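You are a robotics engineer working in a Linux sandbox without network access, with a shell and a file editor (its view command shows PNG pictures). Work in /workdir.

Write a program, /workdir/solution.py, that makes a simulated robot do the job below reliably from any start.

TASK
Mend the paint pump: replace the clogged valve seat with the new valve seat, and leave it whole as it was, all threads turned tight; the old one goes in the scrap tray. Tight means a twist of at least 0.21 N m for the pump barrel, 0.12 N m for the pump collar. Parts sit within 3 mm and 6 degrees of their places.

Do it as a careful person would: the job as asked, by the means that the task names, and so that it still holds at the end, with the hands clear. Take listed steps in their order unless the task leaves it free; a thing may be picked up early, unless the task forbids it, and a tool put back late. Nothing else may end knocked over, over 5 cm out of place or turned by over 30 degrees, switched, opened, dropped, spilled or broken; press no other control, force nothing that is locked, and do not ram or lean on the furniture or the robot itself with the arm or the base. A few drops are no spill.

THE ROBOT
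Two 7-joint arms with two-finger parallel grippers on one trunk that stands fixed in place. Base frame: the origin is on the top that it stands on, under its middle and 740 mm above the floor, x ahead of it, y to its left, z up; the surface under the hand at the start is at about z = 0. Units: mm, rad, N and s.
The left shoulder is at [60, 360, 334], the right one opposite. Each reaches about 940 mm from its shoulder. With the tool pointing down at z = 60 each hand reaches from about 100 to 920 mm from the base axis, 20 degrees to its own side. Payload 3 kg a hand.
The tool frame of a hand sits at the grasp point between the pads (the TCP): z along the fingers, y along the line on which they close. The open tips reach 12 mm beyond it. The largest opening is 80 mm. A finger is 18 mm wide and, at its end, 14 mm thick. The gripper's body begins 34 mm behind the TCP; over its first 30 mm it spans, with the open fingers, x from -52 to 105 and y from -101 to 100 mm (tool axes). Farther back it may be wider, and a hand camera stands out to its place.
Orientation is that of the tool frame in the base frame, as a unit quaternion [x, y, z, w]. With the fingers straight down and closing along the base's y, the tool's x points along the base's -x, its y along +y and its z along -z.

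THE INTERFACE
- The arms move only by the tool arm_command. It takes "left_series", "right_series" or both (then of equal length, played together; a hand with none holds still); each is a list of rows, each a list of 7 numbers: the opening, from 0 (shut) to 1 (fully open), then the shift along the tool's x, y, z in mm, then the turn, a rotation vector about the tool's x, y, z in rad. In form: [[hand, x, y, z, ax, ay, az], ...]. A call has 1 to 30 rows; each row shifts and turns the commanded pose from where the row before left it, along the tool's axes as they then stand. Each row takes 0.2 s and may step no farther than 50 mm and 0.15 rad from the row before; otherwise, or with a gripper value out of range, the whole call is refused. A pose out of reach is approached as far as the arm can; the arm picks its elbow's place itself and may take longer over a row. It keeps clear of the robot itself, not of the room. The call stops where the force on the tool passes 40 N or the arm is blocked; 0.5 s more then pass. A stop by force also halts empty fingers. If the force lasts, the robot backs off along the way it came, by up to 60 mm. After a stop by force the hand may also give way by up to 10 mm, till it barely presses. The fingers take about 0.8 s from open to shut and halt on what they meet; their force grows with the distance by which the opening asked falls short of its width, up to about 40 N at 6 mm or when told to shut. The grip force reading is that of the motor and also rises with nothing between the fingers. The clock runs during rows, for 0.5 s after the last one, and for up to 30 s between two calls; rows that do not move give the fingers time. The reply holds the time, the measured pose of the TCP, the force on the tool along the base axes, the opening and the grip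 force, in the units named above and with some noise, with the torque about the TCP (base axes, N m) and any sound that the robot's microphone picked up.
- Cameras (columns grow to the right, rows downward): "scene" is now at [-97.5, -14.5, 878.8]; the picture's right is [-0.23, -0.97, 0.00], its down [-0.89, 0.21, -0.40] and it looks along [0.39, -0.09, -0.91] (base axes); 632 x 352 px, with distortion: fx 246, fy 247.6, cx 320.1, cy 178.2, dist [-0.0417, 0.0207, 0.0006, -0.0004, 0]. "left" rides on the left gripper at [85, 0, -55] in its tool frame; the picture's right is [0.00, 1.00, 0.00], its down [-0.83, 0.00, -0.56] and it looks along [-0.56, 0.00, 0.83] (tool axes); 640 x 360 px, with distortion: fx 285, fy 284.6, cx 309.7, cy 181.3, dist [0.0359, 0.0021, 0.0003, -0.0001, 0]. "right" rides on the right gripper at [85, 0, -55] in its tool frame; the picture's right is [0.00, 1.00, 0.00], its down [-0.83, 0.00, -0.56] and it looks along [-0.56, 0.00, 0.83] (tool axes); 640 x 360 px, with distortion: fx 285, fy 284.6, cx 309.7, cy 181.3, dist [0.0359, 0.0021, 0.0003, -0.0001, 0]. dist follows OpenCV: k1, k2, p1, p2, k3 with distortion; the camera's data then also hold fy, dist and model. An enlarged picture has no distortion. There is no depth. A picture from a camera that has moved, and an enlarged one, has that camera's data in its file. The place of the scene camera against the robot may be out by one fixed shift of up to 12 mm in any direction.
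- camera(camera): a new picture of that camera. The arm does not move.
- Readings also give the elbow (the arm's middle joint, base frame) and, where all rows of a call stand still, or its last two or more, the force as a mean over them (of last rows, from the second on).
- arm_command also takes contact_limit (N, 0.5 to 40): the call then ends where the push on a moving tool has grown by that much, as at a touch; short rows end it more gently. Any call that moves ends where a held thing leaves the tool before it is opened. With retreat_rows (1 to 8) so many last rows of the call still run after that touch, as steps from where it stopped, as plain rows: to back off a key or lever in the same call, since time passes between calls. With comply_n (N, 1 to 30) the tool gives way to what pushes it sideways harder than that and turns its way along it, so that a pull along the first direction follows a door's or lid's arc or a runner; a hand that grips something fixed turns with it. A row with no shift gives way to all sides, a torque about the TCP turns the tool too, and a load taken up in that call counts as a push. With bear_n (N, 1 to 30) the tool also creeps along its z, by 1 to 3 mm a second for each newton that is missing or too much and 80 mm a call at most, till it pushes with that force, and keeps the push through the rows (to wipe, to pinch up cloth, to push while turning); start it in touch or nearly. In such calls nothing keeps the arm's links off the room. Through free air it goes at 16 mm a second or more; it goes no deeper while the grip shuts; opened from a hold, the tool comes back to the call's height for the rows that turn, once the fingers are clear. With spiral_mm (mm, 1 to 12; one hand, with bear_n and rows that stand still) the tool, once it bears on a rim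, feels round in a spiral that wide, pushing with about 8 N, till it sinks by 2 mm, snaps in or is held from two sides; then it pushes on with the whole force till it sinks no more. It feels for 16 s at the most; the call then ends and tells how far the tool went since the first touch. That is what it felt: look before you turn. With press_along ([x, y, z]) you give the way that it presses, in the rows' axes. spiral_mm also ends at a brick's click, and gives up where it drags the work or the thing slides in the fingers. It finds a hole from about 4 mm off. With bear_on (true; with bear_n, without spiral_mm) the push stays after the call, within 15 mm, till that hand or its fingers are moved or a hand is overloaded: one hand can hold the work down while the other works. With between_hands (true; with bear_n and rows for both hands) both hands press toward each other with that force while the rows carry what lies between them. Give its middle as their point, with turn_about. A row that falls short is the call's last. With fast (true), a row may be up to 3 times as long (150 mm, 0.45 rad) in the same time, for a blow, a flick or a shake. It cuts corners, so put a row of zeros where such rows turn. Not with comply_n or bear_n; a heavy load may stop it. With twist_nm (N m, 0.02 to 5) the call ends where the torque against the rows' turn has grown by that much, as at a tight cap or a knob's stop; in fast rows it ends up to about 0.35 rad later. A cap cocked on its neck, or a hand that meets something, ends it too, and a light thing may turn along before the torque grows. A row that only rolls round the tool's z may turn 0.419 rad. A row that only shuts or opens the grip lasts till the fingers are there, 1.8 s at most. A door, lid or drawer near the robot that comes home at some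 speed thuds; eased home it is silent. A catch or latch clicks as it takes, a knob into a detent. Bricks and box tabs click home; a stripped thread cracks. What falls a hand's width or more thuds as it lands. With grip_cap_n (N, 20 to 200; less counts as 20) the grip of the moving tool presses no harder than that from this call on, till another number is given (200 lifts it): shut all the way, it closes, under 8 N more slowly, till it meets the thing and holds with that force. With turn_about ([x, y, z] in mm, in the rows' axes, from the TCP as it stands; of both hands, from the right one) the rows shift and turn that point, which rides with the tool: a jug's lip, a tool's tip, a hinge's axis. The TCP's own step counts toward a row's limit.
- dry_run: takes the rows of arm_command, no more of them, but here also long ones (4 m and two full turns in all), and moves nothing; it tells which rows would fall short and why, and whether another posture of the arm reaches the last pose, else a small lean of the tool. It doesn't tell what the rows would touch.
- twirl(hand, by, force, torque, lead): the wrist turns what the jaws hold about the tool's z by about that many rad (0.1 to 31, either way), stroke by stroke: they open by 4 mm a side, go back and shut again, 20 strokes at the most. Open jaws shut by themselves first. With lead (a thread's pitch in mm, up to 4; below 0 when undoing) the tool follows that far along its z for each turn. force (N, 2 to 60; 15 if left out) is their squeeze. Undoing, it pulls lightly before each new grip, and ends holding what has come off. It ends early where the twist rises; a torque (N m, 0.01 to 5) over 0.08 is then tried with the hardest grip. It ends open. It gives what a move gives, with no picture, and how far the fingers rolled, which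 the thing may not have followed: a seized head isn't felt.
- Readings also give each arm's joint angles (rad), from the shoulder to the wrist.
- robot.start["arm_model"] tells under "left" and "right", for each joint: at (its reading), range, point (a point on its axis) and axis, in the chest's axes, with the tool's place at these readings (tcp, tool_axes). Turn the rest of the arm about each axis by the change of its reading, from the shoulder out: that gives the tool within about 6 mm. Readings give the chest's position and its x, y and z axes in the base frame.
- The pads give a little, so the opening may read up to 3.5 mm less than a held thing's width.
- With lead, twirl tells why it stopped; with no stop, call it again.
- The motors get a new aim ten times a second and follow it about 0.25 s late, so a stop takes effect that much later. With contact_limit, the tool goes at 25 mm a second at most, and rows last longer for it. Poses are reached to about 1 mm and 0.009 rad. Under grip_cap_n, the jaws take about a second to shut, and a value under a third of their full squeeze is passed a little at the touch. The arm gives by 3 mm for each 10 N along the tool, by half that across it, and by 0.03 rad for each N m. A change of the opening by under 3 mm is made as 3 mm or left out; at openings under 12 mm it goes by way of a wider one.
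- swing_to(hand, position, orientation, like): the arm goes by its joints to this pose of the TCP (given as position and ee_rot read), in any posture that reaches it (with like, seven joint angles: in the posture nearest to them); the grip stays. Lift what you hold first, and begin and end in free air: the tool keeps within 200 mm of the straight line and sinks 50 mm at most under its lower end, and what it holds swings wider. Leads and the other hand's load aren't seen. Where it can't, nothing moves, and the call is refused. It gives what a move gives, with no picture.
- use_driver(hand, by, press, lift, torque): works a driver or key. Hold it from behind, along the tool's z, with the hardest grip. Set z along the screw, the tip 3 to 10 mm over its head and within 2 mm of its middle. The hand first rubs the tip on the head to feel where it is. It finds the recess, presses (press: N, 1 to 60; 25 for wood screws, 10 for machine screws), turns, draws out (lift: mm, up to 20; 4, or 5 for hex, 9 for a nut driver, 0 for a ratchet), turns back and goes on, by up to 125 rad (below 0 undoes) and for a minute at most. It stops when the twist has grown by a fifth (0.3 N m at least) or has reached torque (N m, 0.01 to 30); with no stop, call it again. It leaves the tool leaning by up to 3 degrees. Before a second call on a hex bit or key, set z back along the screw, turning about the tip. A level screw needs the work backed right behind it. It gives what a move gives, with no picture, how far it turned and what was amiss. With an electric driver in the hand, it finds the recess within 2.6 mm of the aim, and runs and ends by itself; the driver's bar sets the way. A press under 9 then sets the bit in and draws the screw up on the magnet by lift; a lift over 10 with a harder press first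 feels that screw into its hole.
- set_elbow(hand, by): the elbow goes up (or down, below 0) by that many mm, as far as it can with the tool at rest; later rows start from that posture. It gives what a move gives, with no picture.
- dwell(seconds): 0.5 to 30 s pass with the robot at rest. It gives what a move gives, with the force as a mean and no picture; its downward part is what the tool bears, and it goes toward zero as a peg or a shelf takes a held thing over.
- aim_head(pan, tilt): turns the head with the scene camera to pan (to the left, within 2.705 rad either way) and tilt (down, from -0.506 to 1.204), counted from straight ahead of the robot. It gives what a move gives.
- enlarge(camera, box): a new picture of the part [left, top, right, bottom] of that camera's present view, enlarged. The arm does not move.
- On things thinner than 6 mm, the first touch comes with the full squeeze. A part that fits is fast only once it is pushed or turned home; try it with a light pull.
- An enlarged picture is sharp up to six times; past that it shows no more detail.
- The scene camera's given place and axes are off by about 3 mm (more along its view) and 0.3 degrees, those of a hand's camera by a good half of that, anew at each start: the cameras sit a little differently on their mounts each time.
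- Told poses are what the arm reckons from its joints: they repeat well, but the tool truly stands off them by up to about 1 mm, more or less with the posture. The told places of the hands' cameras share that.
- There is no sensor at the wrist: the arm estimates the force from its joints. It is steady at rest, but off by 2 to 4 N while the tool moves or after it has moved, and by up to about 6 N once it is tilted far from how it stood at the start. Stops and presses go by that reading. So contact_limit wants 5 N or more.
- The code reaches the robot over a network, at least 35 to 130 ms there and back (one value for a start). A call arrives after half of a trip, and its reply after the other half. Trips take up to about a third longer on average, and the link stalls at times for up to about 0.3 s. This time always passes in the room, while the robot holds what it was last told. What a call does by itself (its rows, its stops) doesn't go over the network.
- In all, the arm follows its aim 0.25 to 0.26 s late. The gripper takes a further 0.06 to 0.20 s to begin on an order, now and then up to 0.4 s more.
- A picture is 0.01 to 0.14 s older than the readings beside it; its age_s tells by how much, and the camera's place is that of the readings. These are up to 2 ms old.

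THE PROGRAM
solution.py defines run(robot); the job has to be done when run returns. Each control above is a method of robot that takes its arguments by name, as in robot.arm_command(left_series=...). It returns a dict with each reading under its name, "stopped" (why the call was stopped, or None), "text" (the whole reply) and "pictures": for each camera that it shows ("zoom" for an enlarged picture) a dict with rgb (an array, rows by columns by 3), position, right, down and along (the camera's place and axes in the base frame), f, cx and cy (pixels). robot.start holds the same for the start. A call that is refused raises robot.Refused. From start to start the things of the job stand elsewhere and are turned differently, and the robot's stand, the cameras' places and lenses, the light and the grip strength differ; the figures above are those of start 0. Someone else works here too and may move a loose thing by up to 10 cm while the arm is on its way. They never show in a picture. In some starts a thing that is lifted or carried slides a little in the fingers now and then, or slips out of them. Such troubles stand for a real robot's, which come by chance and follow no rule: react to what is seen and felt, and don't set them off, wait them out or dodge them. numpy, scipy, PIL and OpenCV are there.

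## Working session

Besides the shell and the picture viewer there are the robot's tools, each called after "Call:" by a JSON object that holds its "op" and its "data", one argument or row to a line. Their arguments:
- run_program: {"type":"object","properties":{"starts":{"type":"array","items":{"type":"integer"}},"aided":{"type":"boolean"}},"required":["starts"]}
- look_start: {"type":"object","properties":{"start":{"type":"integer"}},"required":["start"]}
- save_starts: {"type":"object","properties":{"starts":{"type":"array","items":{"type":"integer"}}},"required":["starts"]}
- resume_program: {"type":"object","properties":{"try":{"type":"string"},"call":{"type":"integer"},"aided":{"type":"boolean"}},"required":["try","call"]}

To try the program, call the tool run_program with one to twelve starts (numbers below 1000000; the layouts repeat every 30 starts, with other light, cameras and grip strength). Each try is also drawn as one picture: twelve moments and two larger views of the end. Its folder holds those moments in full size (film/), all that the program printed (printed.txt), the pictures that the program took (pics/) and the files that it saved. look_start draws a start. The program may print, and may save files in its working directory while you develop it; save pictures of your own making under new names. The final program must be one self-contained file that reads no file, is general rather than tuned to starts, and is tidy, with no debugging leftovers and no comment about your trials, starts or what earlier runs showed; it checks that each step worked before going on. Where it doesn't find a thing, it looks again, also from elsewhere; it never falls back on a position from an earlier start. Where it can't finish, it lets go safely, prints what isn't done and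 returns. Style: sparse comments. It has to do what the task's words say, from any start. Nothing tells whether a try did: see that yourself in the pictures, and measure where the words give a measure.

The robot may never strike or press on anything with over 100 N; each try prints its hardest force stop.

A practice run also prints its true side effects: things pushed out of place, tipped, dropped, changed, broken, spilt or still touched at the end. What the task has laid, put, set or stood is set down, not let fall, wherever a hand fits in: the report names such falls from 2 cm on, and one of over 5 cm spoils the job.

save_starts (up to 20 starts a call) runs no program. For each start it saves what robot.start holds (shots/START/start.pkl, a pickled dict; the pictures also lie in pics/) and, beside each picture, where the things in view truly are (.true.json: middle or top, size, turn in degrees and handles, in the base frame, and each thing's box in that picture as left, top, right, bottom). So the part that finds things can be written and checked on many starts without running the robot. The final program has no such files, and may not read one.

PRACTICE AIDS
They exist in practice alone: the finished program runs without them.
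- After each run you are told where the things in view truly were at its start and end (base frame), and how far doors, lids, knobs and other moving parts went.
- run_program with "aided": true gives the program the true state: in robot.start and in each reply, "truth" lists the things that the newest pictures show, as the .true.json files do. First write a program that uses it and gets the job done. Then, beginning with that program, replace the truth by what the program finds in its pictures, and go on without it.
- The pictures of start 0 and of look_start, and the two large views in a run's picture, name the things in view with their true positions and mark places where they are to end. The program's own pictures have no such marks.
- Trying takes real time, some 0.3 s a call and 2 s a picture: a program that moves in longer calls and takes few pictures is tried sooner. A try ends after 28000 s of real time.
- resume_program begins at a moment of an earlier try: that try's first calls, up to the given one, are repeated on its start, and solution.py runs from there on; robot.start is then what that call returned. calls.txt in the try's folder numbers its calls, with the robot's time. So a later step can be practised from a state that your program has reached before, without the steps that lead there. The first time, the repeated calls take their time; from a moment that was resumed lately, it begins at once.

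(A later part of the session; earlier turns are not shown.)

```bash
cd /workdir; cat dev/p6_world.py
```

```text
SIDES = np.arange(24) * TAU / 24


class Part:
    """A part of the pump, with its foot at `level` when fitted.

    It is held by the stretch `band` of its height, where it is `width` wide. It can rest at the `tilts`,
    and shows its `colour` on the stretch `mark`.
    """

    def __init__(self, name, solid, level, band, width, tilts, colour=None, mark=None):
        self.name, self.solid, self.level, self.band, self.width = name, solid, level, band, width
        self.tilts, self.colour, self.mark = np.radians(tilts), colour, mark or (0, solid.height)
        self.body, self.fitted, self.last_seen = None, True, np.zeros(3)

    def forget(self):
        if self.body:
            self.last_seen = self.body.foot
        self.body, self.fitted = None, False

    def likeness(self, view, body):
        score = view.match(body)[0]
        if self.colour:
            across = disc(0.7 * self.solid.radius, 2) @ body.axes.T
            inner = np.vstack([body.at(h) + across for h in np.linspace(*self.mark, 5)])
            own, other = view.mask(self.colour), view.mask(*set(PAINTS) - {self.colour})
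            score *= np.clip(view.sample(own - other, inner).mean() / 0.4, 0, 1)
        return max(score, 0)

    def credit(self, view, body):
        """A sterner score, for a pose that is only a guess."""
        score = np.sqrt(self.likeness(view, body) * view.sharpness(body))
        if not self.colour:
            score *= 1 - view.sample(view.mask(*PAINTS), (body.skin() + body.middle()) / 2).mean()
        return score * min(view.sees(body.skin(), body.solid).mean() / 0.8, 1)

    def guesses(self, view, point, radius):
        """Scores and resting poses with the mark near a point of the ground, the best first."""
        step, pivot, tries, found = np.clip(radius / 10, 1, 2.5), np.mean(self.mark), [], []
        shifts = disc(radius, step)
        view.blockers = [b for b in view.blockers if b is not self.body]
        for tilt in self.tilts:
            solid, rolls = (COIL, (0.5, 1.6, 2.6)) if self.solid is SPRING and tilt else (self.solid, (0,))
            headings = np.arange(0, TAU, min(0.26, 9 / solid.height)) if np.sin(tilt) > 0.1 else (0,)
            for angles in product(headings, rolls):
                scores = view.match(resting(solid, pivot, point, tilt, *angles), shifts, 0.4 * step)
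                tries.append((scores.max() + (len(headings) == 1), solid, shifts[scores.argmax()], tilt, angles))
        for _, solid, shift, tilt, angles in best_first(tries)[:12 if self.colour else 28]:
            def posed(x):
                return resting(solid, pivot, point + shift + [*x[:2], 0], tilt, *(angles + x[2:]))

            body = posed(fit(lambda x: [(view, posed(x))], [1.5, 1.5, 0.15, 0.4], (step, step, 0.7, 0.45, 0.35)))
            found.append((self.credit(view, body), body))
        LOG('   identify', self.name, point, [(round(np.degrees(lean(b.axes))), round(s, 2)) for s, b in best_first(found)[:4]])  # debug
        return best_first(found)

    def cross_check(self, views, guess):
        """Scores for a pose from the first picture: as it is, and free to lean or to lie on something else."""
        level = place(views[1], guess, 2.5)[0]
        yield (self.credit(views[0], guess) + self.credit(views[1], level)) / 2, level
        shifts = np.arange(-12, 30, 0.7)[:, None] * unit(views[0].eye - guess.middle())
        guess = guess.moved(shifts[views[1].match(guess, shifts, 0.5).argmax()])

        def posed(x):
            return guess.moved(x[:3], x[3:], self.solid.height / 2)

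        body = posed(fit(lambda x: [(v, posed(x)) for v in views], [1.5] * 3 + [0.15] * 3, (2, 1.5, 1, 0.7, 0.5, 0.35)))
        if body.skin()[:, 2].min() > -2:
            yield np.mean([self.credit(view, body) for view in views]) - 0.04, body


class Workplace:
    """Where things are, and the ways to find that out."""

    def __init__(self, robot):
        self.robot = robot
        self.arms = [Arm(robot, name) for name in ('left', 'right')]
        self.scene = Camera(robot, 'scene')
        self.tub, self.tub_place, self.tray, self.leaflet, self.bare = None, None, None, [], None
        self.bounds, self.tub_lifted = [MAST, TABLE], False
        self.painted, self.yaw, self.nozzle, self.first_nozzle = None, 0.0, None, None
        self.old = Part('old seat', SEAT, 136, (12.3, 19), 18, (0, 58, 90, 112, 180), BROWN)
        self.new = Part('new seat', SEAT, 136, (12.3, 19), 18, (0, 58, 90, 112, 180), YELLOW)
        self.poppet = Part('poppet', POPPET, 150, (7.3, 16), 15, (0, 90, 180))
        self.cage = Part('cage', CAGE, 147, (13.8, 25.5), 25, (0, 90, 180), BLUE)
        self.spring = Part('spring', SPRING, 174, (12, 29), 20, (0, 90))
        self.barrel = Part('barrel', BARREL, BOSS, (56, 78), 38, (0, 90), TEAL, (104, 132))
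        self.head = Part('head', HEAD, 256, (5, 23), 36, (0,))
        self.parts = [self.barrel, self.head, self.old, self.new, self.cage, self.spring, self.poppet]
        self.new.fitted = False

    def home(self, part):
        return Body(part.solid, self.tub.at(part.level))

    def fit_in(self, *parts):
        for part in parts:
            part.body, part.fitted = self.home(part), True

    def set_tub(self, foot):
        before, self.tub = self.tub, Body(TUB, foot)
        for part in self.parts:
            if part.fitted:
                self.fit_in(part)
            elif part.body and part.body.foot[2] > LID - 5:
                part.body = part.body.moved(foot - before.foot)

    def set_loose_barrel(self, body):
        self.barrel.body, self.head.body = body, Body(HEAD, body.at(SUNK), body.axes)

    def stack_top(self):
        return max([NECK] + [p.level + p.solid.height for p in self.parts if p.fitted])

    def ground(self, point):
        """The point of the neck, the lid, the tray or the table under a point."""
        out = norm((point - self.tub.foot)[:2])
        if out < 79:
            return at_height(point, LID if out > 16 else self.stack_top())
        return at_height(point, TRAY_FLOOR * self.in_tray(at_height(point, 10)))

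    def in_tray(self, point):
        return bool(self.tray) and tray_slab(*self.tray).gap(point) < -2

    def spout(self):
        if self.head.body and self.head.body.upright() and self.nozzle is not None:
            return [Slab([(0, 60), (-5, 5), (6, 24)], self.head.body.foot, turn(UP * self.nozzle))]
        return []

    def things(self, *but):
        things = [Body(BASE, arm.base) for arm in self.arms] + STAND + self.leaflet
        things += [part.body for part in self.parts if part.body and part not in but]
        if self.tub:
            things += [self.tub, Body(POT, self.tub.foot)]
        if self.tray:
            things += [tray_slab(*self.tray, (x, y, (0, 28))) for x, y in (
                ((-65, 65), (47, 50)), ((-65, 65), (-50, -47)), ((62, 65), (-50, 50)), ((-65, -62), (-50, 50)))]
        return things if self.head in but else things + self.spout()

    def obstacles(self, arm, *but):
        """What is in an arm's way while the other one rests."""
        return self.things(*but) + self.bounds + [a.at_rest for a in self.arms if a is not arm]

    def withdraw(self, *arms):
        """Bring arms to rest, and their elbows back up if they have strayed."""
        for arm in arms:
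            if norm(arm.p - arm.rest[:3]) > 20:
                others = [a.bulk(a.joints) for a in self.arms if a is not arm]
                there = arm.travel(arm.rest, self.things() + self.bounds + others)
                if not there and arm.nudge(UP * max(450 - arm.p[2], 1), 10, contact_limit=15):
                    raise Failed(f'the {arm.name} arm finds no way back')
                if not there or not -1 < arm.joints[2] < 0.1:
                    arm.swing_to_rest()

    def reach(self, arm, pose):
        """Go to a pose if there is a clear way."""
        self.withdraw(*(a for a in self.arms if a is not arm))
        there = arm.travel(pose, self.obstacles(arm))
        if not there and abs(arm.joints[2]) > 1:
            self.withdraw(arm)
            return arm.travel(pose, self.obstacles(arm))
        return there

    def travel(self, arm, pose):
        if not self.reach(arm, pose):
            raise Failed(f'the {arm.name} arm finds no clear way')

    def look(self, arm, point, radius):
        """A picture by an arm's camera, or by the scene camera if there is no arm."""
        view = arm.look(point, radius) if arm else self.scene.enlarge(point, radius)
        view.blockers += self.things()
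        return view

    def overview(self):
        return self.look(None, np.array([330.0, 0, 0]), 480)

    def vantage(self, point, distances, *but, unlike=None):
        """Bring a hand camera to where it has a free view of a point; gives that arm, or None."""
        things, target, options = self.things(*but), point + disc(12, 6), []
        for arm, distance, side, tilt in product(self.arms, distances, SIDES[::2], (0, 0.3)):
            axes, lens = tool_down(side, tilt), arm.camera.frame
            eye = point - axes @ lens.axes[:, 2] * distance
            pose = pose_at(eye - axes @ lens.eye, side, tilt)
            hidden = np.any([thing.hides(target, eye) for thing in things], 0).mean()
            effort = norm(pose[:3] - arm.p) / 200 + abs(wrap(side - arm.pose[3])) / 2
            alike = unlike is not None and unit(eye - point) @ unit(unlike - point) > 0.8
            options.append((-30 * hidden - 12 * alike - distance / 25 - 8 * tilt - effort, arm, pose))
        for _, arm, pose in best_first(options):
            if arm.room([pose], arm.hull(80), self.obstacles(arm)) > 25 and self.reach(arm, pose):
                return arm
        return None

    def inspect(self, point, radius, *but, unlike=None):
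        arm = self.vantage(point, np.array([150, 220, 320, 420]) + radius, *but, unlike=unlike)
        return self.look(arm, point, radius)

    def survey(self):
        """Find the pump, and measure the cameras against it."""
        whole = TUB.carrying(BARREL, BOSS).carrying(HEAD, self.head.level)
        close = self.spot_tub(whole)
        seen = self.tub.foot
        views = [view for arm in self.arms for view in self.calibrate(arm, whole)]
        self.tub_place = self.tub.foot
        shift = self.scene.mount + np.r_[(self.tub.foot - seen) @ close.told_axes, 0, 0, 0]
        self.scene.mount = shift + fit(lambda x: [(close.remount(shift + x), Body(whole, self.tub.foot))],
                                       [4, 4, 8, 0.003, 0.003, 0.003], (3, 2, 1.5, 1, 1))
        self.scene.set_white([close.remount(self.scene.mount)], self.tub)
        self.nozzle = self.first_nozzle = nozzle_heading(views, self.head.body)
        LOG('scene mount', self.scene.mount, 'nozzle', self.nozzle)  # debug
        if self.nozzle is None:
            raise Failed('the nozzle is not in sight')
        for view in views:
            view.blockers += self.things()
        self.painted = sum(lid_paint(view, self.tub) for view in views) > 0
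        self.new.last_seen = self.tub.foot

    def spot_tub(self, solid):
        """Find the tub with the scene camera; gives a close picture of it."""
        self.withdraw(*self.arms)
        for pan, tilt in ((0, 1.1), (0.5, 1.0), (-0.5, 1.0), (0, 0.8)):
            self.robot.aim_head(pan=pan, tilt=tilt)
            self.scene.take_frame()
            LOG.tag = 'wide'  # debug
            foot = find_tub(self.overview())
            if foot is not None:
                close = self.scene.enlarge(foot + UP * 170, 120)
                before = self.tub
                self.set_tub(place(close, Body(solid, foot), 20)[0].foot)
                if before is None or norm(self.tub.foot - before.foot) > 20 and not self.tub_lifted:
                    self.tub_place = self.tub.foot
                if before is None:
                    # The arms keep out of the room behind the work.
                    self.bounds.append(Slab([(400, 2000), (-2000, 2000), (0, 2000)], self.tub.foot))
                return close
        raise Failed('the tub is not in sight')

    def calibrate(self, arm, whole):
        """Fit the camera's seat on its mount to pictures of the pump from all round."""
        middle = bearing(self.tub.foot - arm.base) - np.sign(arm.lines[0][2]) * arm.limits[6].mean()
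        views = []
        for turned, back, height, tilt in ((-2.3, 0, 325, 0), (-0.8, -40, 370, 0), (0.8, 0, 325, 0.5), (2.3, 0, 325, 0)):
            side = middle + turned
            if self.reach(arm, pose_at(self.tub.at(height) + back * toward(side), side, tilt)):
                LOG.tag = 'cal'  # debug
                views.append(arm.look(self.tub.at(200), 85))
        if len(views) < 2:
            raise Failed(f'the {arm.name} hand cannot look at the pump')
        pump = Body(whole, np.mean([place(view, Body(whole, self.tub.foot), 25)[0].foot for view in views], 0))
        x = fit(lambda x: [(view.remount(x[:6]), pump.moved([*x[6:], 0])) for view in views],
                [2, 2, 3, 0.004, 0.004, 0.004, 3, 3], (4, 3, 2, 1.2, 0.8, 0.5, 0.5))
        pump = pump.moved([*x[6:], 0])
        LOG('cal', arm.name, x[:3], 1000 * x[3:6], pump.foot, np.array([v.remount(x[:6]).match(pump)[0] for v in views]))  # debug
        if min(view.remount(x[:6]).match(pump)[0] for view in views) < 0.35:
            raise Failed('the pump does not look as it should')
        arm.camera.mount = x[:6]
        self.set_tub(pump.foot)
        arm.camera.set_white(views, self.tub)
        arm.centre_fingers()
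        return views

    def find_furniture(self):
        self.withdraw(*self.arms)
        self.tray, self.leaflet = None, []
        LOG.tag = 'wide'  # debug
        self.bare = self.overview()
        leaflet = find_leaflet(self.bare)
        self.leaflet = leaflet_slabs(*leaflet) if leaflet else []
        self.tray = next(filter(None, (find_tray(view) for _, view in self.lookouts(self.tub.foot))), None)
        LOG('leaflet', leaflet, 'tray', self.tray)  # debug
        if self.tray is None:
            raise Failed('the scrap tray is not in sight')

    def sight_tub(self, view, radius=5):
        tub, score = place(view, self.tub, radius)
        LOG('   tub', tub.foot[:2], round(score, 2), LOG.truth('paint tub'))  # debug
        if score < 0.4:
            raise Failed('the tub is not where it was')
        self.set_tub(tub.foot)

    def sight_yaw(self, view):
        """How far the tub has turned since it was last seen."""
        yaw = lid_turn(self.painted, lid_paint(view, self.tub))
        if yaw is None:
            raise Failed('the paint on the lid is not in sight')
        change, self.yaw = wrap(yaw - self.yaw), yaw
        return change

    def sight_nozzle(self):
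        """How far the head is turned from the way it pointed on the tub."""
        self.nozzle = None
        LOG.tag = 'nozzle'  # debug
        arm = self.vantage(self.tub.at(240), (230, 270), *self.parts)
        view = self.look(arm, self.tub.at(215), 95)
        self.sight_tub(view, 8)
        head, score = on_axis(view, self.head.body, np.arange(-3, 3.1, 0.5), 1.0)
        self.nozzle = nozzle_heading([view], head)
        if self.nozzle is None or score < 0.35:
            raise Failed('the head is not as it should be')
        view.blockers += self.spout()
        self.sight_yaw(view)
        LOG('   nozzle', np.degrees([self.nozzle, self.yaw, self.first_nozzle]), head.foot - self.tub.foot, round(score, 2), LOG.truth('pump head'))  # debug
        return wrap(self.nozzle - self.yaw - self.first_nozzle)

    def lookouts(self, near):
        """Pictures of more and more of the ground, from `near` outward, each with the arm that took it."""
        def covered(view, points):
            return np.all([view.sees(points + way) for way in 9 * ring(4)], 0)

        self.withdraw(*self.arms)
        whole = self.overview()
        yield None, whole
        spots = np.array([self.ground(p) + UP * 12 for p in grid((-140, 760, 20), (-650, 700, 20), (0, 1))])
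        spots = spots[np.min([thing.gap(spots) for thing in self.things()], 0) > 9]
        for _ in range(30):
            if not len(spots):
                return
            point = spots[np.linalg.norm(spots - self.ground(near), axis=1).argmin()]
            arm = None if covered(whole, point[None]) else self.vantage(point, (270, 350))
            if arm is None:
                self.withdraw(*self.arms)
            LOG.tag = 'lookout'  # debug
            view = self.look(arm, point, 125)
            yield arm, view
            spots = spots[~covered(view, spots) & (np.linalg.norm(spots - point, axis=1) > 35)]

    def patches(self, view, part):
        """Points of the ground where the picture has a patch that might be the part, the likeliest first."""
        size = 2 * part.solid.radius * view.scale(view.on_level(view.size / 2, 0))
        hint = view.blots(part.colour, size) if part.colour else view.clutter(size)
        peaks = np.argwhere((hint > 0.15) & (hint >= cv2.dilate(hint, np.ones((int(size) + 1,) * 2))))
        for row, column in sorted(peaks, key=lambda p: -hint[tuple(p)]):
            for level, height in product((self.stack_top(), LID, 0), (115, 20) if part is self.barrel else (10,)):
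                point = view.on_level((column, row), level + height)
                ground = self.ground(point)
                if (abs(ground[2] - level) < 9 and -150 < point[0] < 760 and abs(point[1]) < 700
                        and view.sees(point + disc(6, 3)).mean() > 0.6):
                    self.hint = hint[row, column]  # debug
                    yield ground

    def search(self, part):
        """Find a loose part; gives a close picture of it."""
        size, tried = 20 + part.solid.height, []
        for arm, view in self.lookouts(part.last_seen):
            found = []
            for point in islice((p for p in self.patches(view, part) if all(norm(p - t) > 18 for t in tried)), 6):
                LOG.tag = 'search ' + part.name  # debug
                found.append(part.guesses(self.look(arm, point + UP * size / 4, size), point, size / 3.5)[0])
                if found[-1][0] > 0.6:
                    break
            for score, part.body in best_first(found)[:2]:
                if score > 0.3:
                    tried.append(self.ground(part.body.at(np.mean(part.mark))))
                    close = self.examine(part, tried[-1], 0.8 * size)
                    if close:
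                        return close
            part.body = None
        raise Failed(f'the {part.name} is not to be found')

    def examine(self, part, point, radius):
        """Settle a guessed pose by a close picture, or by two if one leaves doubt; gives the last, or None."""
        LOG.tag = 'inspect ' + part.name  # debug
        views = [self.inspect(part.body.middle(), radius, part)]
        found = part.guesses(views[0], point, 15)
        if 0.25 < found[0][0] < 0.6:
            part.body = found[0][1]
            views.append(self.inspect(part.body.middle(), radius, part, unlike=views[0].eye))
            views[1].blockers.remove(part.body)
            found = best_first(chain(*(part.cross_check(views, guess) for _, guess in found[:10])))
        score, part.body = found[0]
        LOG('found' if score > 0.33 else 'not it', part.name, part.body.middle(), [(round(np.degrees(lean(b.axes))), round(s, 2)) for s, b in found[:5]], LOG.part(part))  # debug
        return views[-1] if score > 0.33 else None

    def sight_parked(self, view):
        body, score = place(view, self.barrel.body, 12)
        LOG('   parked', body.foot, round(score, 2), LOG.truth('pump barrel', 'pump head'))  # debug
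        if score < 0.35:
            self.barrel.forget()
            self.head.forget()
            raise Failed('the barrel is not where it was')
        self.set_loose_barrel(body)
        if body.upright():
            self.nozzle = nozzle_heading([view], self.head.body) or self.nozzle
            LOG('   nozzle', self.nozzle and np.degrees(self.nozzle))  # debug

    def sight_stack(self, view, parts):
        """Look, from the top down, whether these parts are in their places on the tub's neck."""
        covered = False
        for part in reversed(parts):
            view.blockers = [b for b in view.blockers if getattr(b, 'solid', None) is not part.solid]
            if not covered:
                body, _ = on_axis(view, self.home(part), np.arange(0, 16, 0.5), 0.8)
                score, sunk = part.likeness(view, body), norm(body.foot - self.home(part).foot) < 3
                LOG('   stack', part.name, body.foot - self.home(part).foot, np.degrees(lean(body.axes)).round(), round(score, 2), LOG.part(part))  # debug
                part.body, part.fitted = Body(part.solid, body.foot), sunk
                if score < 0.45:
                    part.forget()
                else:
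                    view.blockers.append(part.body)
                covered = part.fitted and part is not self.spring

    def take_stock(self):
        """Look afresh at what is on the tub's neck."""
        self.withdraw(*self.arms)
        if self.barrel.body is None or self.barrel.fitted:
            view = self.scene.enlarge(self.tub.at(190), 90)
            _, score = on_axis(view, self.home(self.barrel), np.arange(0, 12, 0.5), 1.0)
            LOG('   barrel on the tub', score)  # debug
            if score > 0.4:
                self.fit_in(self.barrel, self.head)
                self.sight_nozzle()
            else:
                self.barrel.forget()
                self.head.forget()
                self.nozzle = None
                self.sight_parked(self.search(self.barrel))
        if not self.barrel.fitted:
            LOG.tag = 'stock'  # debug
            view = self.inspect(self.tub.at(165), 55, *(p for p in self.parts if p.fitted))
            self.sight_tub(view, 8)
            seat = self.old if self.old.fitted or self.old.body is None else self.new
            stack = [p for p in (seat, self.poppet, self.cage, self.spring) if p.fitted or p.body is None]
            self.sight_stack(view, stack)

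    def find_lost(self):
        for part in self.parts:
            if part is self.spring and part.body is None and self.cage.body.upright():
                LOG.tag = 'spring on cage'  # debug
                body = Body(SPRING, self.cage.body.at(part.level - self.cage.level))
                body, score = place(self.inspect(body.middle(), 40, self.cage), body, 2.5)
                part.body = body if score > 0.45 else None
                LOG('   spring on the cage', score)  # debug
            if part.body is None:
                self.search(part)

    def lid_spots(self):
        others = [p.body.middle() for p in self.parts if p.body and not p.fitted]
        gaps = [(min([90, *(norm(s - o) for o in others)]), s) for s in self.tub.at(LID) + 54 * ring(8)]
        return [(0.05 * gap, spot) for gap, spot in gaps if gap > 45]

    def bare_spots(self, margin):
        """Patches of table with nothing near them, the handiest first."""
        spots = grid((140, 640, 30), (-420, 481, 30), (0.0, 1))
        things = self.things() + [Body(POT, self.tub_place)]
        spots = spots[np.min([thing.gap(spots + UP * 15) for thing in things], 0) > margin]
        wanted = np.array([self.tray[0], *(p.body.foot for p in self.parts[2:] if p.body and p.body.foot[2] < 60)])
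        crowding = np.maximum(260 - np.linalg.norm(spots[:, None] - wanted, axis=2).min(1), 0)
        colour = np.median(self.bare.sample(self.bare.rgb, disc(200, 15) + self.tub.foot), 0)
        for spot in spots[np.argsort(np.linalg.norm(spots - self.tub.foot, axis=1) + 2 * crowding)]:
            patch = spot + disc(50, 10)
            tone = np.log((self.bare.sample(self.bare.rgb, patch) + 5) / (colour + 5))
            if np.mean((np.ptp(tone, axis=1) < 0.12) & (np.abs(tone[:, 1]) < 0.3) & self.bare.sees(patch + UP)) > 0.9:
                yield spot

    def table_spots(self):
        return [(0.0, spot) for spot in islice(self.bare_spots(130), 0, 16, 4)]
```

```bash
cd /workdir; sed -n 1,430p dev/p7_job.py
```

```text
SIDEWAYS = np.radians(65)
UNDER_COLLAR, CAP = 67.0, SUNK + HEAD.height


def in_hand(body, p, axes):
    return Body(body.solid, (body.foot - p) @ axes, axes.T @ body.axes)


def in_room(held, p, axes):
    return Body(held.solid, p + axes @ held.foot, axes @ held.axes)


def upright_tilt(held):
    """The tool's tilt at which a held body stands upright."""
    return float(np.arctan2(held.axes[0, 2], -held.axes[2, 2]))


def carry_pose(held, point, side, tilt=None):
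    """The pose in which a held body rests on a point; upright unless the tool's tilt is given."""
    tilt = upright_tilt(held) if tilt is None else tilt
    body = in_room(held, np.zeros(3), tool_down(side, tilt))
    return pose_at(point - (body.foot if body.upright() else at_height(body.middle(), body.skin()[:, 2].min())),
                   side, tilt)


def top_grip(body, band, floor, side, tilt, ground):
    """The pose with most of the band on the pads, the fingers above the ground and the body's height `floor`."""
    axes = tool_down(side, tilt)
    places = body.at(np.mean(band)) - grid((-9, 9.1, 0.5), (0, 1), (0, 12, 0.25)) @ axes.T
    tips = places[:, None] + np.array([(9, 0, 12), (-9, 0, 12), (10, 0, -34), (-10, 0, -34)]) @ axes.T
    free = (tips[..., 2] > ground + 1.5).all(1) & ((tips - body.foot) @ body.axes[:, 2] > floor).all(1)
    held = (np.array([body.at(h) for h in np.linspace(*band, 9)]) - places[:, None]) @ axes
    inside = np.minimum(np.maximum(9 - np.abs(held[..., 0]), 0), np.maximum(12 - held[..., 2], 0)).mean(1)
    inside = free * (inside - 0.01 * np.abs(held[:, 4, 0]))
    return pose_at(places[inside.argmax()], side, tilt) if inside.max() > 1.6 else None


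def side_grip(point, side, back=0.0, tilt=SIDEWAYS):
    """The pose that takes the barrel at a point of its axis, or stands `back` from there."""
    return backed(pose_at(point + back * toward(side), side, tilt), 3)


class Hands(Workplace):
    """Picking up, carrying and setting down."""

    def __init__(self, robot):
        super().__init__(robot)
        self.hand, self.held, self.carried = None, None, []

    def load(self):
        return in_room(self.held, self.hand.p, self.hand.axes)

    def riders(self, part):
        spring, cage = self.spring.body, self.cage.body
        on_cage = spring and cage and cage.upright() and norm(spring.foot - cage.at(27)) < 5
        return [self.spring] if part is self.cage and on_cage else []

    @staticmethod
    def clearance(arm, width, poses, obstacles):
        """Room for the hand; the finger tips may come closer to things than the rest of it."""
        hull = arm.hull(width + 14)
        tips = hull[:, 2] > -14
        points = hull[tips] @ tool_down(*poses[-1][3:]).T + poses[-1][:3]
        gap = min(o.gap(points).min() for o in obstacles)
        return gap - 1 if gap < -1 else min(arm.room(poses, hull[~tips], obstacles) - 4, 12 if gap > 0.3 else gap - 1)

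    def puts(self, arm, held, width, tilt, spots, obstacles, least=0.0):
        """Ways to bring a held body to one of the spots (a merit and a point), with the tool at a tilt."""
        for (merit, point), side in product(spots, SIDES):
            pose = carry_pose(held, point, side, tilt)
            room = self.clearance(arm, width, [backed(pose, 45), shifted(pose, UP * 45), pose], obstacles)
            if room > least:
                yield room + merit - abs(wrap(side - arm.pose[3])), point, side

    def grips(self, part, tilt, rest):
        """Grips with the tool at a tilt: the pose, the part's width there, and the tilt that leaves it at `rest`."""
        body, change = part.body, lean(part.body.axes) - rest
        heading, ground = bearing(body.axes[:, 2]), body.skin()[:, 2].min()
        band, floor = part.band, part.band[0]
        if not body.upright():
            band, floor = np.array([0.3, 0.7]) * part.solid.height, 1.5 if rest < 0.4 else -np.inf
        if np.sin(lean(body.axes)) < 0.1:
            ways = product(SIDES, (1, -1) if change > 0.1 else (0,))
        elif change > 0.1:
            ways = ((heading + np.pi, 1), (heading, -1))
        else:
            ways = product(heading + SIDES[::2], (0,))
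        for side, sense in ways:
            pose = top_grip(body, band, floor, side, tilt, ground)
            if pose is not None:
                width = part.width if body.upright() else np.ptp(body.skin() @ toward(side + np.pi / 2))
                yield pose, width, tilt + sense * change

    def grasps(self, part, spots, rest):
        """The ways to take a part that also let it be put on one of the spots, the best first."""
        riders, options = self.riders(part), []
        others = [thing for thing in self.things(part, *riders) if thing is not self.tub]
        height = part.solid.height + 22 * len(riders) + 22
        for tilt in (0.0,) if riders else (0, 0.15, -0.15, 0.3, -0.3, 0.45, -0.45, -0.53, 0.6, 0.72, 0.82, 0.93):
            if sum(o[0] > 10 - 12 * abs(tilt) for o in options) > 1:
                break
            for arm in self.arms:
                obstacles, can_put = self.obstacles(arm, part, *riders), {}
                for pose, width, last_tilt in self.grips(part, tilt, rest):
                    hover = shifted(pose, UP * height) if part.fitted else backed(pose, height)
                    room = self.clearance(arm, width, [hover, pose], obstacles)
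                    if room > 0 and last_tilt not in can_put:
                        held = in_hand(part.body, pose[:3], tool_down(*pose[3:]))
                        can_put[last_tilt] = any(self.puts(arm, held, width, last_tilt, spots, obstacles))
                    if room > 0 and can_put[last_tilt]:
                        eye = hover[:3] + tool_down(*hover[3:]) @ arm.camera.frame.eye
                        hidden = np.any([thing.hides(part.body.skin(), eye) for thing in others], 0).mean()
                        turning = abs(wrap(pose[3] - arm.pose[3])) if norm(arm.p - arm.rest[:3]) > 20 else 3
                        askew = abs(np.prod(part.body.axes[:, 2] @ turn(UP * pose[3])[:, :2]))
                        merit = room - 12 * abs(tilt) - turning - 12 * hidden * (not part.fitted) - 30 * askew
                        options.append((merit, arm, pose, hover, width, last_tilt))
        return [o[1:] for o in best_first(options)]

    def take(self, part, spots, rest=0.0):
        """Pick a part up; gives the tool's tilt for setting it down, or None if it cannot be reached."""
        for arm, pose, hover, width, last_tilt in self.grasps(part, spots, rest)[:8]:
            if self.reach(arm, hover):
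                break
        else:
            return None
        LOG('PLAN', part.name[:3], arm.name[0], np.degrees([*pose[3:], last_tilt]).round())  # debug
        arm.open(width + 14)
        LOG.tag = 'take ' + part.name  # debug
        parts, planned = [part, *self.riders(part)], part.body.foot
        view = self.look(arm, part.body.at(8), 42)
        if part.fitted:
            self.sight_tub(view)
        found = self.follow(view, parts, 2 if part.fitted else 12 if part.colour else 4)
        LOG('take', part.name, part.body.middle(), found, LOG.part(part))  # debug
        pose, hover = (shifted(p, part.body.foot - planned) for p in (pose, hover))
        if found and norm(part.body.foot - planned) < 6 and not arm.move(hover, pose, step=5, contact_limit=12):
            arm.settle(pose)
            if part.width - 3 < arm.shut() < width + 3:
                LOG.tag = 'gripped ' + part.name; before = part.body.foot  # debug
                self.follow(self.look(arm, part.body.at(10), 30), parts, 2.5)
                LOG('   gripped', (part.body.foot - before) @ arm.axes, arm.width)  # debug
                self.lift(arm, parts, (hover - pose)[:3])
                return last_tilt
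        for p in parts:
            p.forget()
        raise Failed(f'the {part.name} is not where it was')

    @staticmethod
    def follow(view, parts, radius):
        """Correct the place of a part, and of what rides on it; False if it is not there."""
        body, score = place(view, parts[0].body, radius)
        shift, found = body.foot - parts[0].body.foot, score > (0.35 if parts[0].colour else 0.22)
        LOG('   follow', shift, round(score, 2))  # debug
        for part in parts if found else ():
            part.body = part.body.moved(shift)
        return found

    def lift(self, arm, parts, way):
        self.hand, self.held, self.carried = arm, in_hand(parts[0].body, arm.p, arm.axes), parts
        arm.load = np.vstack([in_hand(p.body, arm.p, arm.axes).skin() for p in parts])
        arm.held_width = arm.width
        for part in parts:
            part.forget()
        if arm.nudge(12 * unit(way)) or arm.nudge(way - 12 * unit(way), 12):
            raise Failed(f'the {parts[0].name} does not lift')

    def sight_held(self, view):
        """Find whether the part has slid or swung in the fingers."""
        arm, part, known = self.hand, self.carried[0], self.load()
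        view.blockers += [Body(p.solid, known.at(p.level - part.level), known.axes) for p in self.carried[1:]]
        across, ahead, waist = arm.axes[:, 1], np.cross(arm.axes[:, 1], UP), np.mean(part.band)
        shifts = grid((-1.5, 1.6, 0.5), (-np.ptp(part.band) - 2, 1, 0.5)) @ [ahead, UP]
        tries = []
        for tilt in np.arange(-0.3, 0.31, 0.06):
            body = known.moved([0, 0, 0], across * tilt, waist)
            scores = view.match(body, shifts, 0.4) - 0.03 * np.abs(shifts @ ahead) - 0.2 * abs(tilt)
            tries.append((scores.max(), body.moved(shifts[scores.argmax()])))
        found = [(view.match(known)[0] + 0.12, known)]
        for bonus, first in ((0.05, known), (0, max(tries, key=lambda t: t[0])[1])):
            def posed(x):
                return first.moved(x[:3] @ [ahead, UP, across], across * x[3], waist)

            body = posed(fit(lambda x: [(view, posed(x))], [0.2, 1.5, 0.2, 0.03], (1.0, 0.7, 0.5, 0.35, 0.3)))
            found.append((view.match(body)[0] + bonus, body))
        body = max(found, key=lambda t: t[0])[1]
        LOG('   held', part.name, (body.foot - known.foot) @ np.c_[ahead, across, UP], 'tilt', round(np.degrees(upright_tilt(in_hand(body, arm.p, arm.axes)) - upright_tilt(self.held)), 1), np.array([f[0] for f in found]))  # debug
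        self.held = in_hand(body, arm.p, arm.axes)
        view.blockers.append(body)

    def carry(self, spots, height, tilt):
        """Bring what is held over the best of the spots; gives that point, and the side and tilt for the tool."""
        arm = self.hand
        options = self.puts(arm, self.held, arm.width, tilt, spots, self.obstacles(arm), -2)
        for _, point, side in best_first(options)[:8]:
            if self.reach(arm, carry_pose(self.held, point + UP * height, side, tilt)):
                if lean(self.load().axes) < 0.1 and abs(tilt) < 0.85:
                    LOG.tag = 'carried ' + self.carried[0].name  # debug
                    self.sight_held(self.look(arm, self.load().at(8), 34))
                    tilt = upright_tilt(self.held)
                return point, side, tilt
        raise Failed(f'there is no room to set the {self.carried[0].name} down')

    def lower(self, level, past, force):
        """Go straight down to a touch, `past` the level at most; gives how far above it the load ends."""
        def above():
            return self.load().skin()[:, 2].min() - level

        for _ in range(4):
            before = above()
            touched = self.hand.nudge(-UP * (before + past), 1.5, contact_limit=force)
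            if not touched or above() < 1.8 or before - above() < 1.5:
                break
        return above()

    def release(self, body, way):
        arm, part = self.hand, self.carried[0]
        for p in self.carried:
            p.body = Body(p.solid, body.at(p.level - part.level), body.axes)
        self.hand = None
        arm.open(arm.width + 14.5)
        arm.nudge(way * (part.solid.height + 22 * len(self.carried)), 10)

    def touch_down(self, point, side, tilt):
        """Lower what is held on to a point under it; gives its pose there."""
        self.hand.go(carry_pose(self.held, point + UP * 15, side, tilt), step=8)
        above = self.lower(point[2], 28, 5)
        LOG('set down', self.carried[0].name, round(above, 1))  # debug
        if not -26 < above < 13:
            raise Failed(f'the {self.carried[0].name} does not meet the ground where it should')
        body = self.load().moved(-UP * above)
        return Body(body.solid, at_height(body.foot, point[2])) if body.upright() else body

    def land(self, *way):
        self.release(self.touch_down(*way), -self.hand.axes[:, 2])

    def set_down(self, part, spots, rest=0.0):
        """Move a part to one of the spots; False if it cannot be reached."""
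        tilt = self.take(part, spots, rest)
        if tilt is not None:
            self.land(*self.carry(spots, 40, tilt))
        return tilt is not None

    def neck_grips(self, foot):
        """The arms and sides from which the tub can be held by its neck when it stands there."""
        start, grips = self.tub.foot, []
        self.set_tub(foot)
        for arm, side in product(self.arms, SIDES[::2]):
            poses = [pose_at(self.tub.at(NECK + up), side) for up in (50, 5)]
            if self.clearance(arm, 31, poses, self.obstacles(arm)) > -3:
                grips.append((arm, side))
        self.set_tub(start)
        return grips

    def move_tub(self, foot):
        """Lift the tub just off the table and stand it elsewhere; False if that cannot be done."""
        wall = np.vstack([Body(POT, f).skin() for f in np.linspace(self.tub.foot, foot, 8)])
        if any(0 < thing.gap(self.tub.at(LID - 8)[None]) and thing.gap(wall).min() < 2 for thing in self.things()):
            return False
        there = self.neck_grips(foot)
        for arm, side in self.neck_grips(self.tub.foot) if there else ():
            if (arm, side) in there and self.reach(arm, pose_at(self.tub.at(NECK + 50), side)):
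                break
        else:
            return False
        LOG('PLAN tub', arm.name[0], (foot - self.tub.foot)[:2].round()); LOG.tag = 'tub'  # debug
        arm.open(45)
        self.sight_tub(self.look(arm, self.tub.at(NECK), 45))
        pose, way = pose_at(self.tub.at(NECK + 5), side), foot - self.tub.foot
        arm.go(pose, step=5)
        arm.settle(pose, 0.6)
        if abs(arm.shut() - 30) < 4:
            self.tub_lifted = True
            arm.move(*(shifted(pose, shift) for shift in (UP * 7, UP * 7 + way, way)), step=4)
        arm.open(45)
        self.set_tub(at_height(arm.p, 0))
        arm.nudge(UP * 45, 10)
        self.sight_tub(self.look(arm, self.tub.at(NECK), 45))
        return True

    def make_room(self, part):
        """Take the tub away from a part that no hand gets at."""
        def apart(foot):
            return min(np.linalg.norm((part.body.skin() - foot)[:, :2], axis=1).min(), 190)

        if part.body.foot[2] < 60 and apart(self.tub.foot) < 190:
            if self.cage.fitted:
                self.set_aside(self.cage)
            places = [(apart(self.tub_place + way) - 0.2 * norm(way), self.tub_place + way) for way in disc(150, 25)]
            any(self.move_tub(foot) for _, foot in best_first(places) if apart(foot) > apart(self.tub.foot) + 15)

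    def return_tub(self):
        """Clear the table round the tub's place, and bring the tub back there."""
        for part, step in product(self.parts[2:], (self.stand_up, self.set_aside)):
            middle = part.body.middle()
            if middle[2] < 60 and norm(middle - self.tub_place) < 190 and not self.in_tray(middle):
                step(part)
        if self.cage.fitted:
            self.set_aside(self.cage)
        if not self.move_tub(self.tub_place):
            raise Failed('the tub cannot be put back')

    def stand_up(self, part):
        """Put a fallen part on its foot; where one grip will not do, turn it part of the way or move it first."""
        for _ in range(5):
            slant = lean(part.body.axes)
            if slant < 0.1:
                return
            aims = [(rest, self.lid_spots() + self.table_spots()) for rest in (0.0, 0.15)]
            rests = [t + 0.25 for t in part.tilts[1:] if t < slant - 0.5] + [slant - 1.15] * (slant > 2.5)
            aims += product(rests, [self.table_spots()])
            if not any(self.set_down(part, spots, rest) for rest, spots in aims + [(slant, self.table_spots())]):
                break
            part.forget()
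            self.search(part)
        self.make_room(part)
        raise Failed(f'the {part.name} cannot be stood up')

    def set_aside(self, part):
        if not self.set_down(part, self.lid_spots()) and not self.set_down(part, self.table_spots()):
            self.make_room(part)
            raise Failed(f'the {part.name} cannot be reached')

    def fetch(self, part, point, height):
        """Bring a part over a point, by way of the lid if no hand can do that in one go."""
        spots = [(0.0, point)]
        tilt = self.take(part, spots, lean(part.body.axes))
        if tilt is None:
            self.stand_up(part)
            self.set_aside(part)
            tilt = self.take(part, spots)
        if tilt is None:
            raise Failed(f'the {part.name} cannot be brought to its place')
        return self.carry(spots, height, tilt)

    def scrap(self, part):
        point, side, tilt = self.fetch(part, at_height(self.tray[0], TRAY_FLOOR), 40)
        LOG.tag = 'tray'  # debug
        arm = self.hand
        view, floor = self.look(arm, point, 60), point + disc(40, 4)
        view.blockers.append(self.load())
        red = view.sample(view.mask(RED), floor)[view.sees(floor)]
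        LOG('   tray', len(red), red.mean())  # debug
        if red.sum() < 0.8 * len(red):
            raise Failed('the scrap tray is not where it was')
        self.land(point, side, tilt)
        LOG.tag = 'scrapped'  # debug
        if not self.follow(self.look(arm, part.body.middle(), 40), [part], 8):
            part.forget()
            raise Failed(f'the {part.name} did not stay where it was put')

    def insert(self, part):
        self.stand_up(part)
        entry = self.stack_top()
        _, side, _ = self.fetch(part, self.tub.at(part.level), entry - part.level + 28)
        arm, parts = self.hand, self.carried
        for aside in (0, 0, 1, -1, 1j, -1j, 2, -2):
            arm.go(carry_pose(self.held, self.tub.at(entry + 4), side), step=8)
            LOG.tag = 'over ' + part.name  # debug
            view = self.look(arm, self.tub.at((entry + 150) / 2), 42)
            self.sight_held(view)
            self.sight_tub(view)
            aim = self.tub.at(entry + 2) + 0.8 * turn(UP * side) @ [aside.real, aside.imag, 0]
            arm.settle(carry_pose(self.held, aim, side), 0.35, self.held.foot)
            above = self.lower(part.level, 3, 7)
            LOG('insert', part.name, round(above, 1), self.load().foot - self.tub.foot)  # debug
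            if above < 2.5:
                break
            arm.nudge(UP * (entry + 8 - part.level - above), 3)
        else:
            raise Failed(f'the {part.name} does not go into its place')
        self.release(self.home(part), UP)
        self.fit_in(*parts)
        LOG.tag = 'after ' + part.name  # debug
        view = self.look(arm, parts[-1].body.at(3), 48)
        self.sight_tub(view)
        self.sight_stack(view, parts)
        if not all(p.fitted for p in parts):
            raise Failed(f'the {part.name} does not sit right')


class Job(Hands):
    """The work on the barrel, and the order of it all."""

    def __init__(self, robot):
        super().__init__(robot)
        self.wrench, self.last, self.span = None, 0.0, 0.0
        self.rise, self.tight, self.cap = 0.0, False, None

    def plan_strokes(self):
        """Choose the arm, and the widest arc round the pump that its hand can sweep."""
        options, point, step = [], self.tub.at(BOSS + UNDER_COLLAR), np.radians(10)
        points = [point] + [at_height(self.tub_place, point[2])] * (norm(self.tub.foot - self.tub_place) > 10)
        for arm, last in product(self.arms, np.arange(36) * TAU / 36):
            hull, obstacles = arm.hull(58), self.obstacles(arm, *self.parts)
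            ways = [side_grip(p + UP * up, last, back) for p in points
                    for up, back in ((90, 0), (90, 75), (0, 75), (0, 0))]
            if arm.room(ways, hull, obstacles, 0.2) < 14:
                continue
            joints, count = arm.solve(ways[-1]), 0
            while count < 15:
                poses = [side_grip(p, last - step * (count + 1)) for p in points]
                if arm.room(poses, hull, obstacles, 0.25, joints) < 14:
                    break
                joints, count = arm.solve(poses[0], joints), count + 1
            under_nozzle = abs(wrap(last - self.first_nozzle)) < 1.5
            merit = count / (1 + 2 * under_nozzle) - 0.002 * norm(point + 200 * toward(last) - arm.base)
            options.append((merit, arm, last, step * count))
        self.wrench, self.last, self.span = max(options, key=lambda o: o[0], default=[0] * 4)[1:]
        if self.span < 0.5:
            raise Failed('there is no room to turn the barrel')
        LOG('PLAN strokes', self.wrench.name[0], np.degrees([self.last, self.span]).round())  # debug

    def at_barrel(self, rise=0.0, back=75.0):
        return side_grip(self.tub.at(BOSS + UNDER_COLLAR + rise), self.last, back)

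    def orbit(self, pose, angle, pitch=0.0):
        """Poses that swing the given one round the pump's axis; slowly if they follow the thread."""
        spoke = pose[:3] - self.tub.foot
        return [pose_at(self.tub.at(pitch * a / TAU) + turn(UP * a) @ spoke, pose[3] + a, pose[4])
                for a in np.linspace(0, angle, int(np.ceil(abs(angle) / (0.092 if pitch else 0.135))) + 1)]

    def sight_barrel(self):
        """How far the barrel stands above its seat, and how far the tub has turned. The head goes with the tub."""
        LOG.tag = 'barrel'  # debug
        view = self.look(self.wrench, self.tub.at(185), 75)
        self.sight_tub(view, 15)
        barrel, score = on_axis(view, self.home(self.barrel), np.arange(-1, 16, 0.5), 0.2)
        LOG('   barrel', barrel.foot - self.tub.at(BOSS), round(score, 2), LOG.truth('pump barrel', 'pump collar', 'pump head'))  # debug
        if score < 0.4:
```

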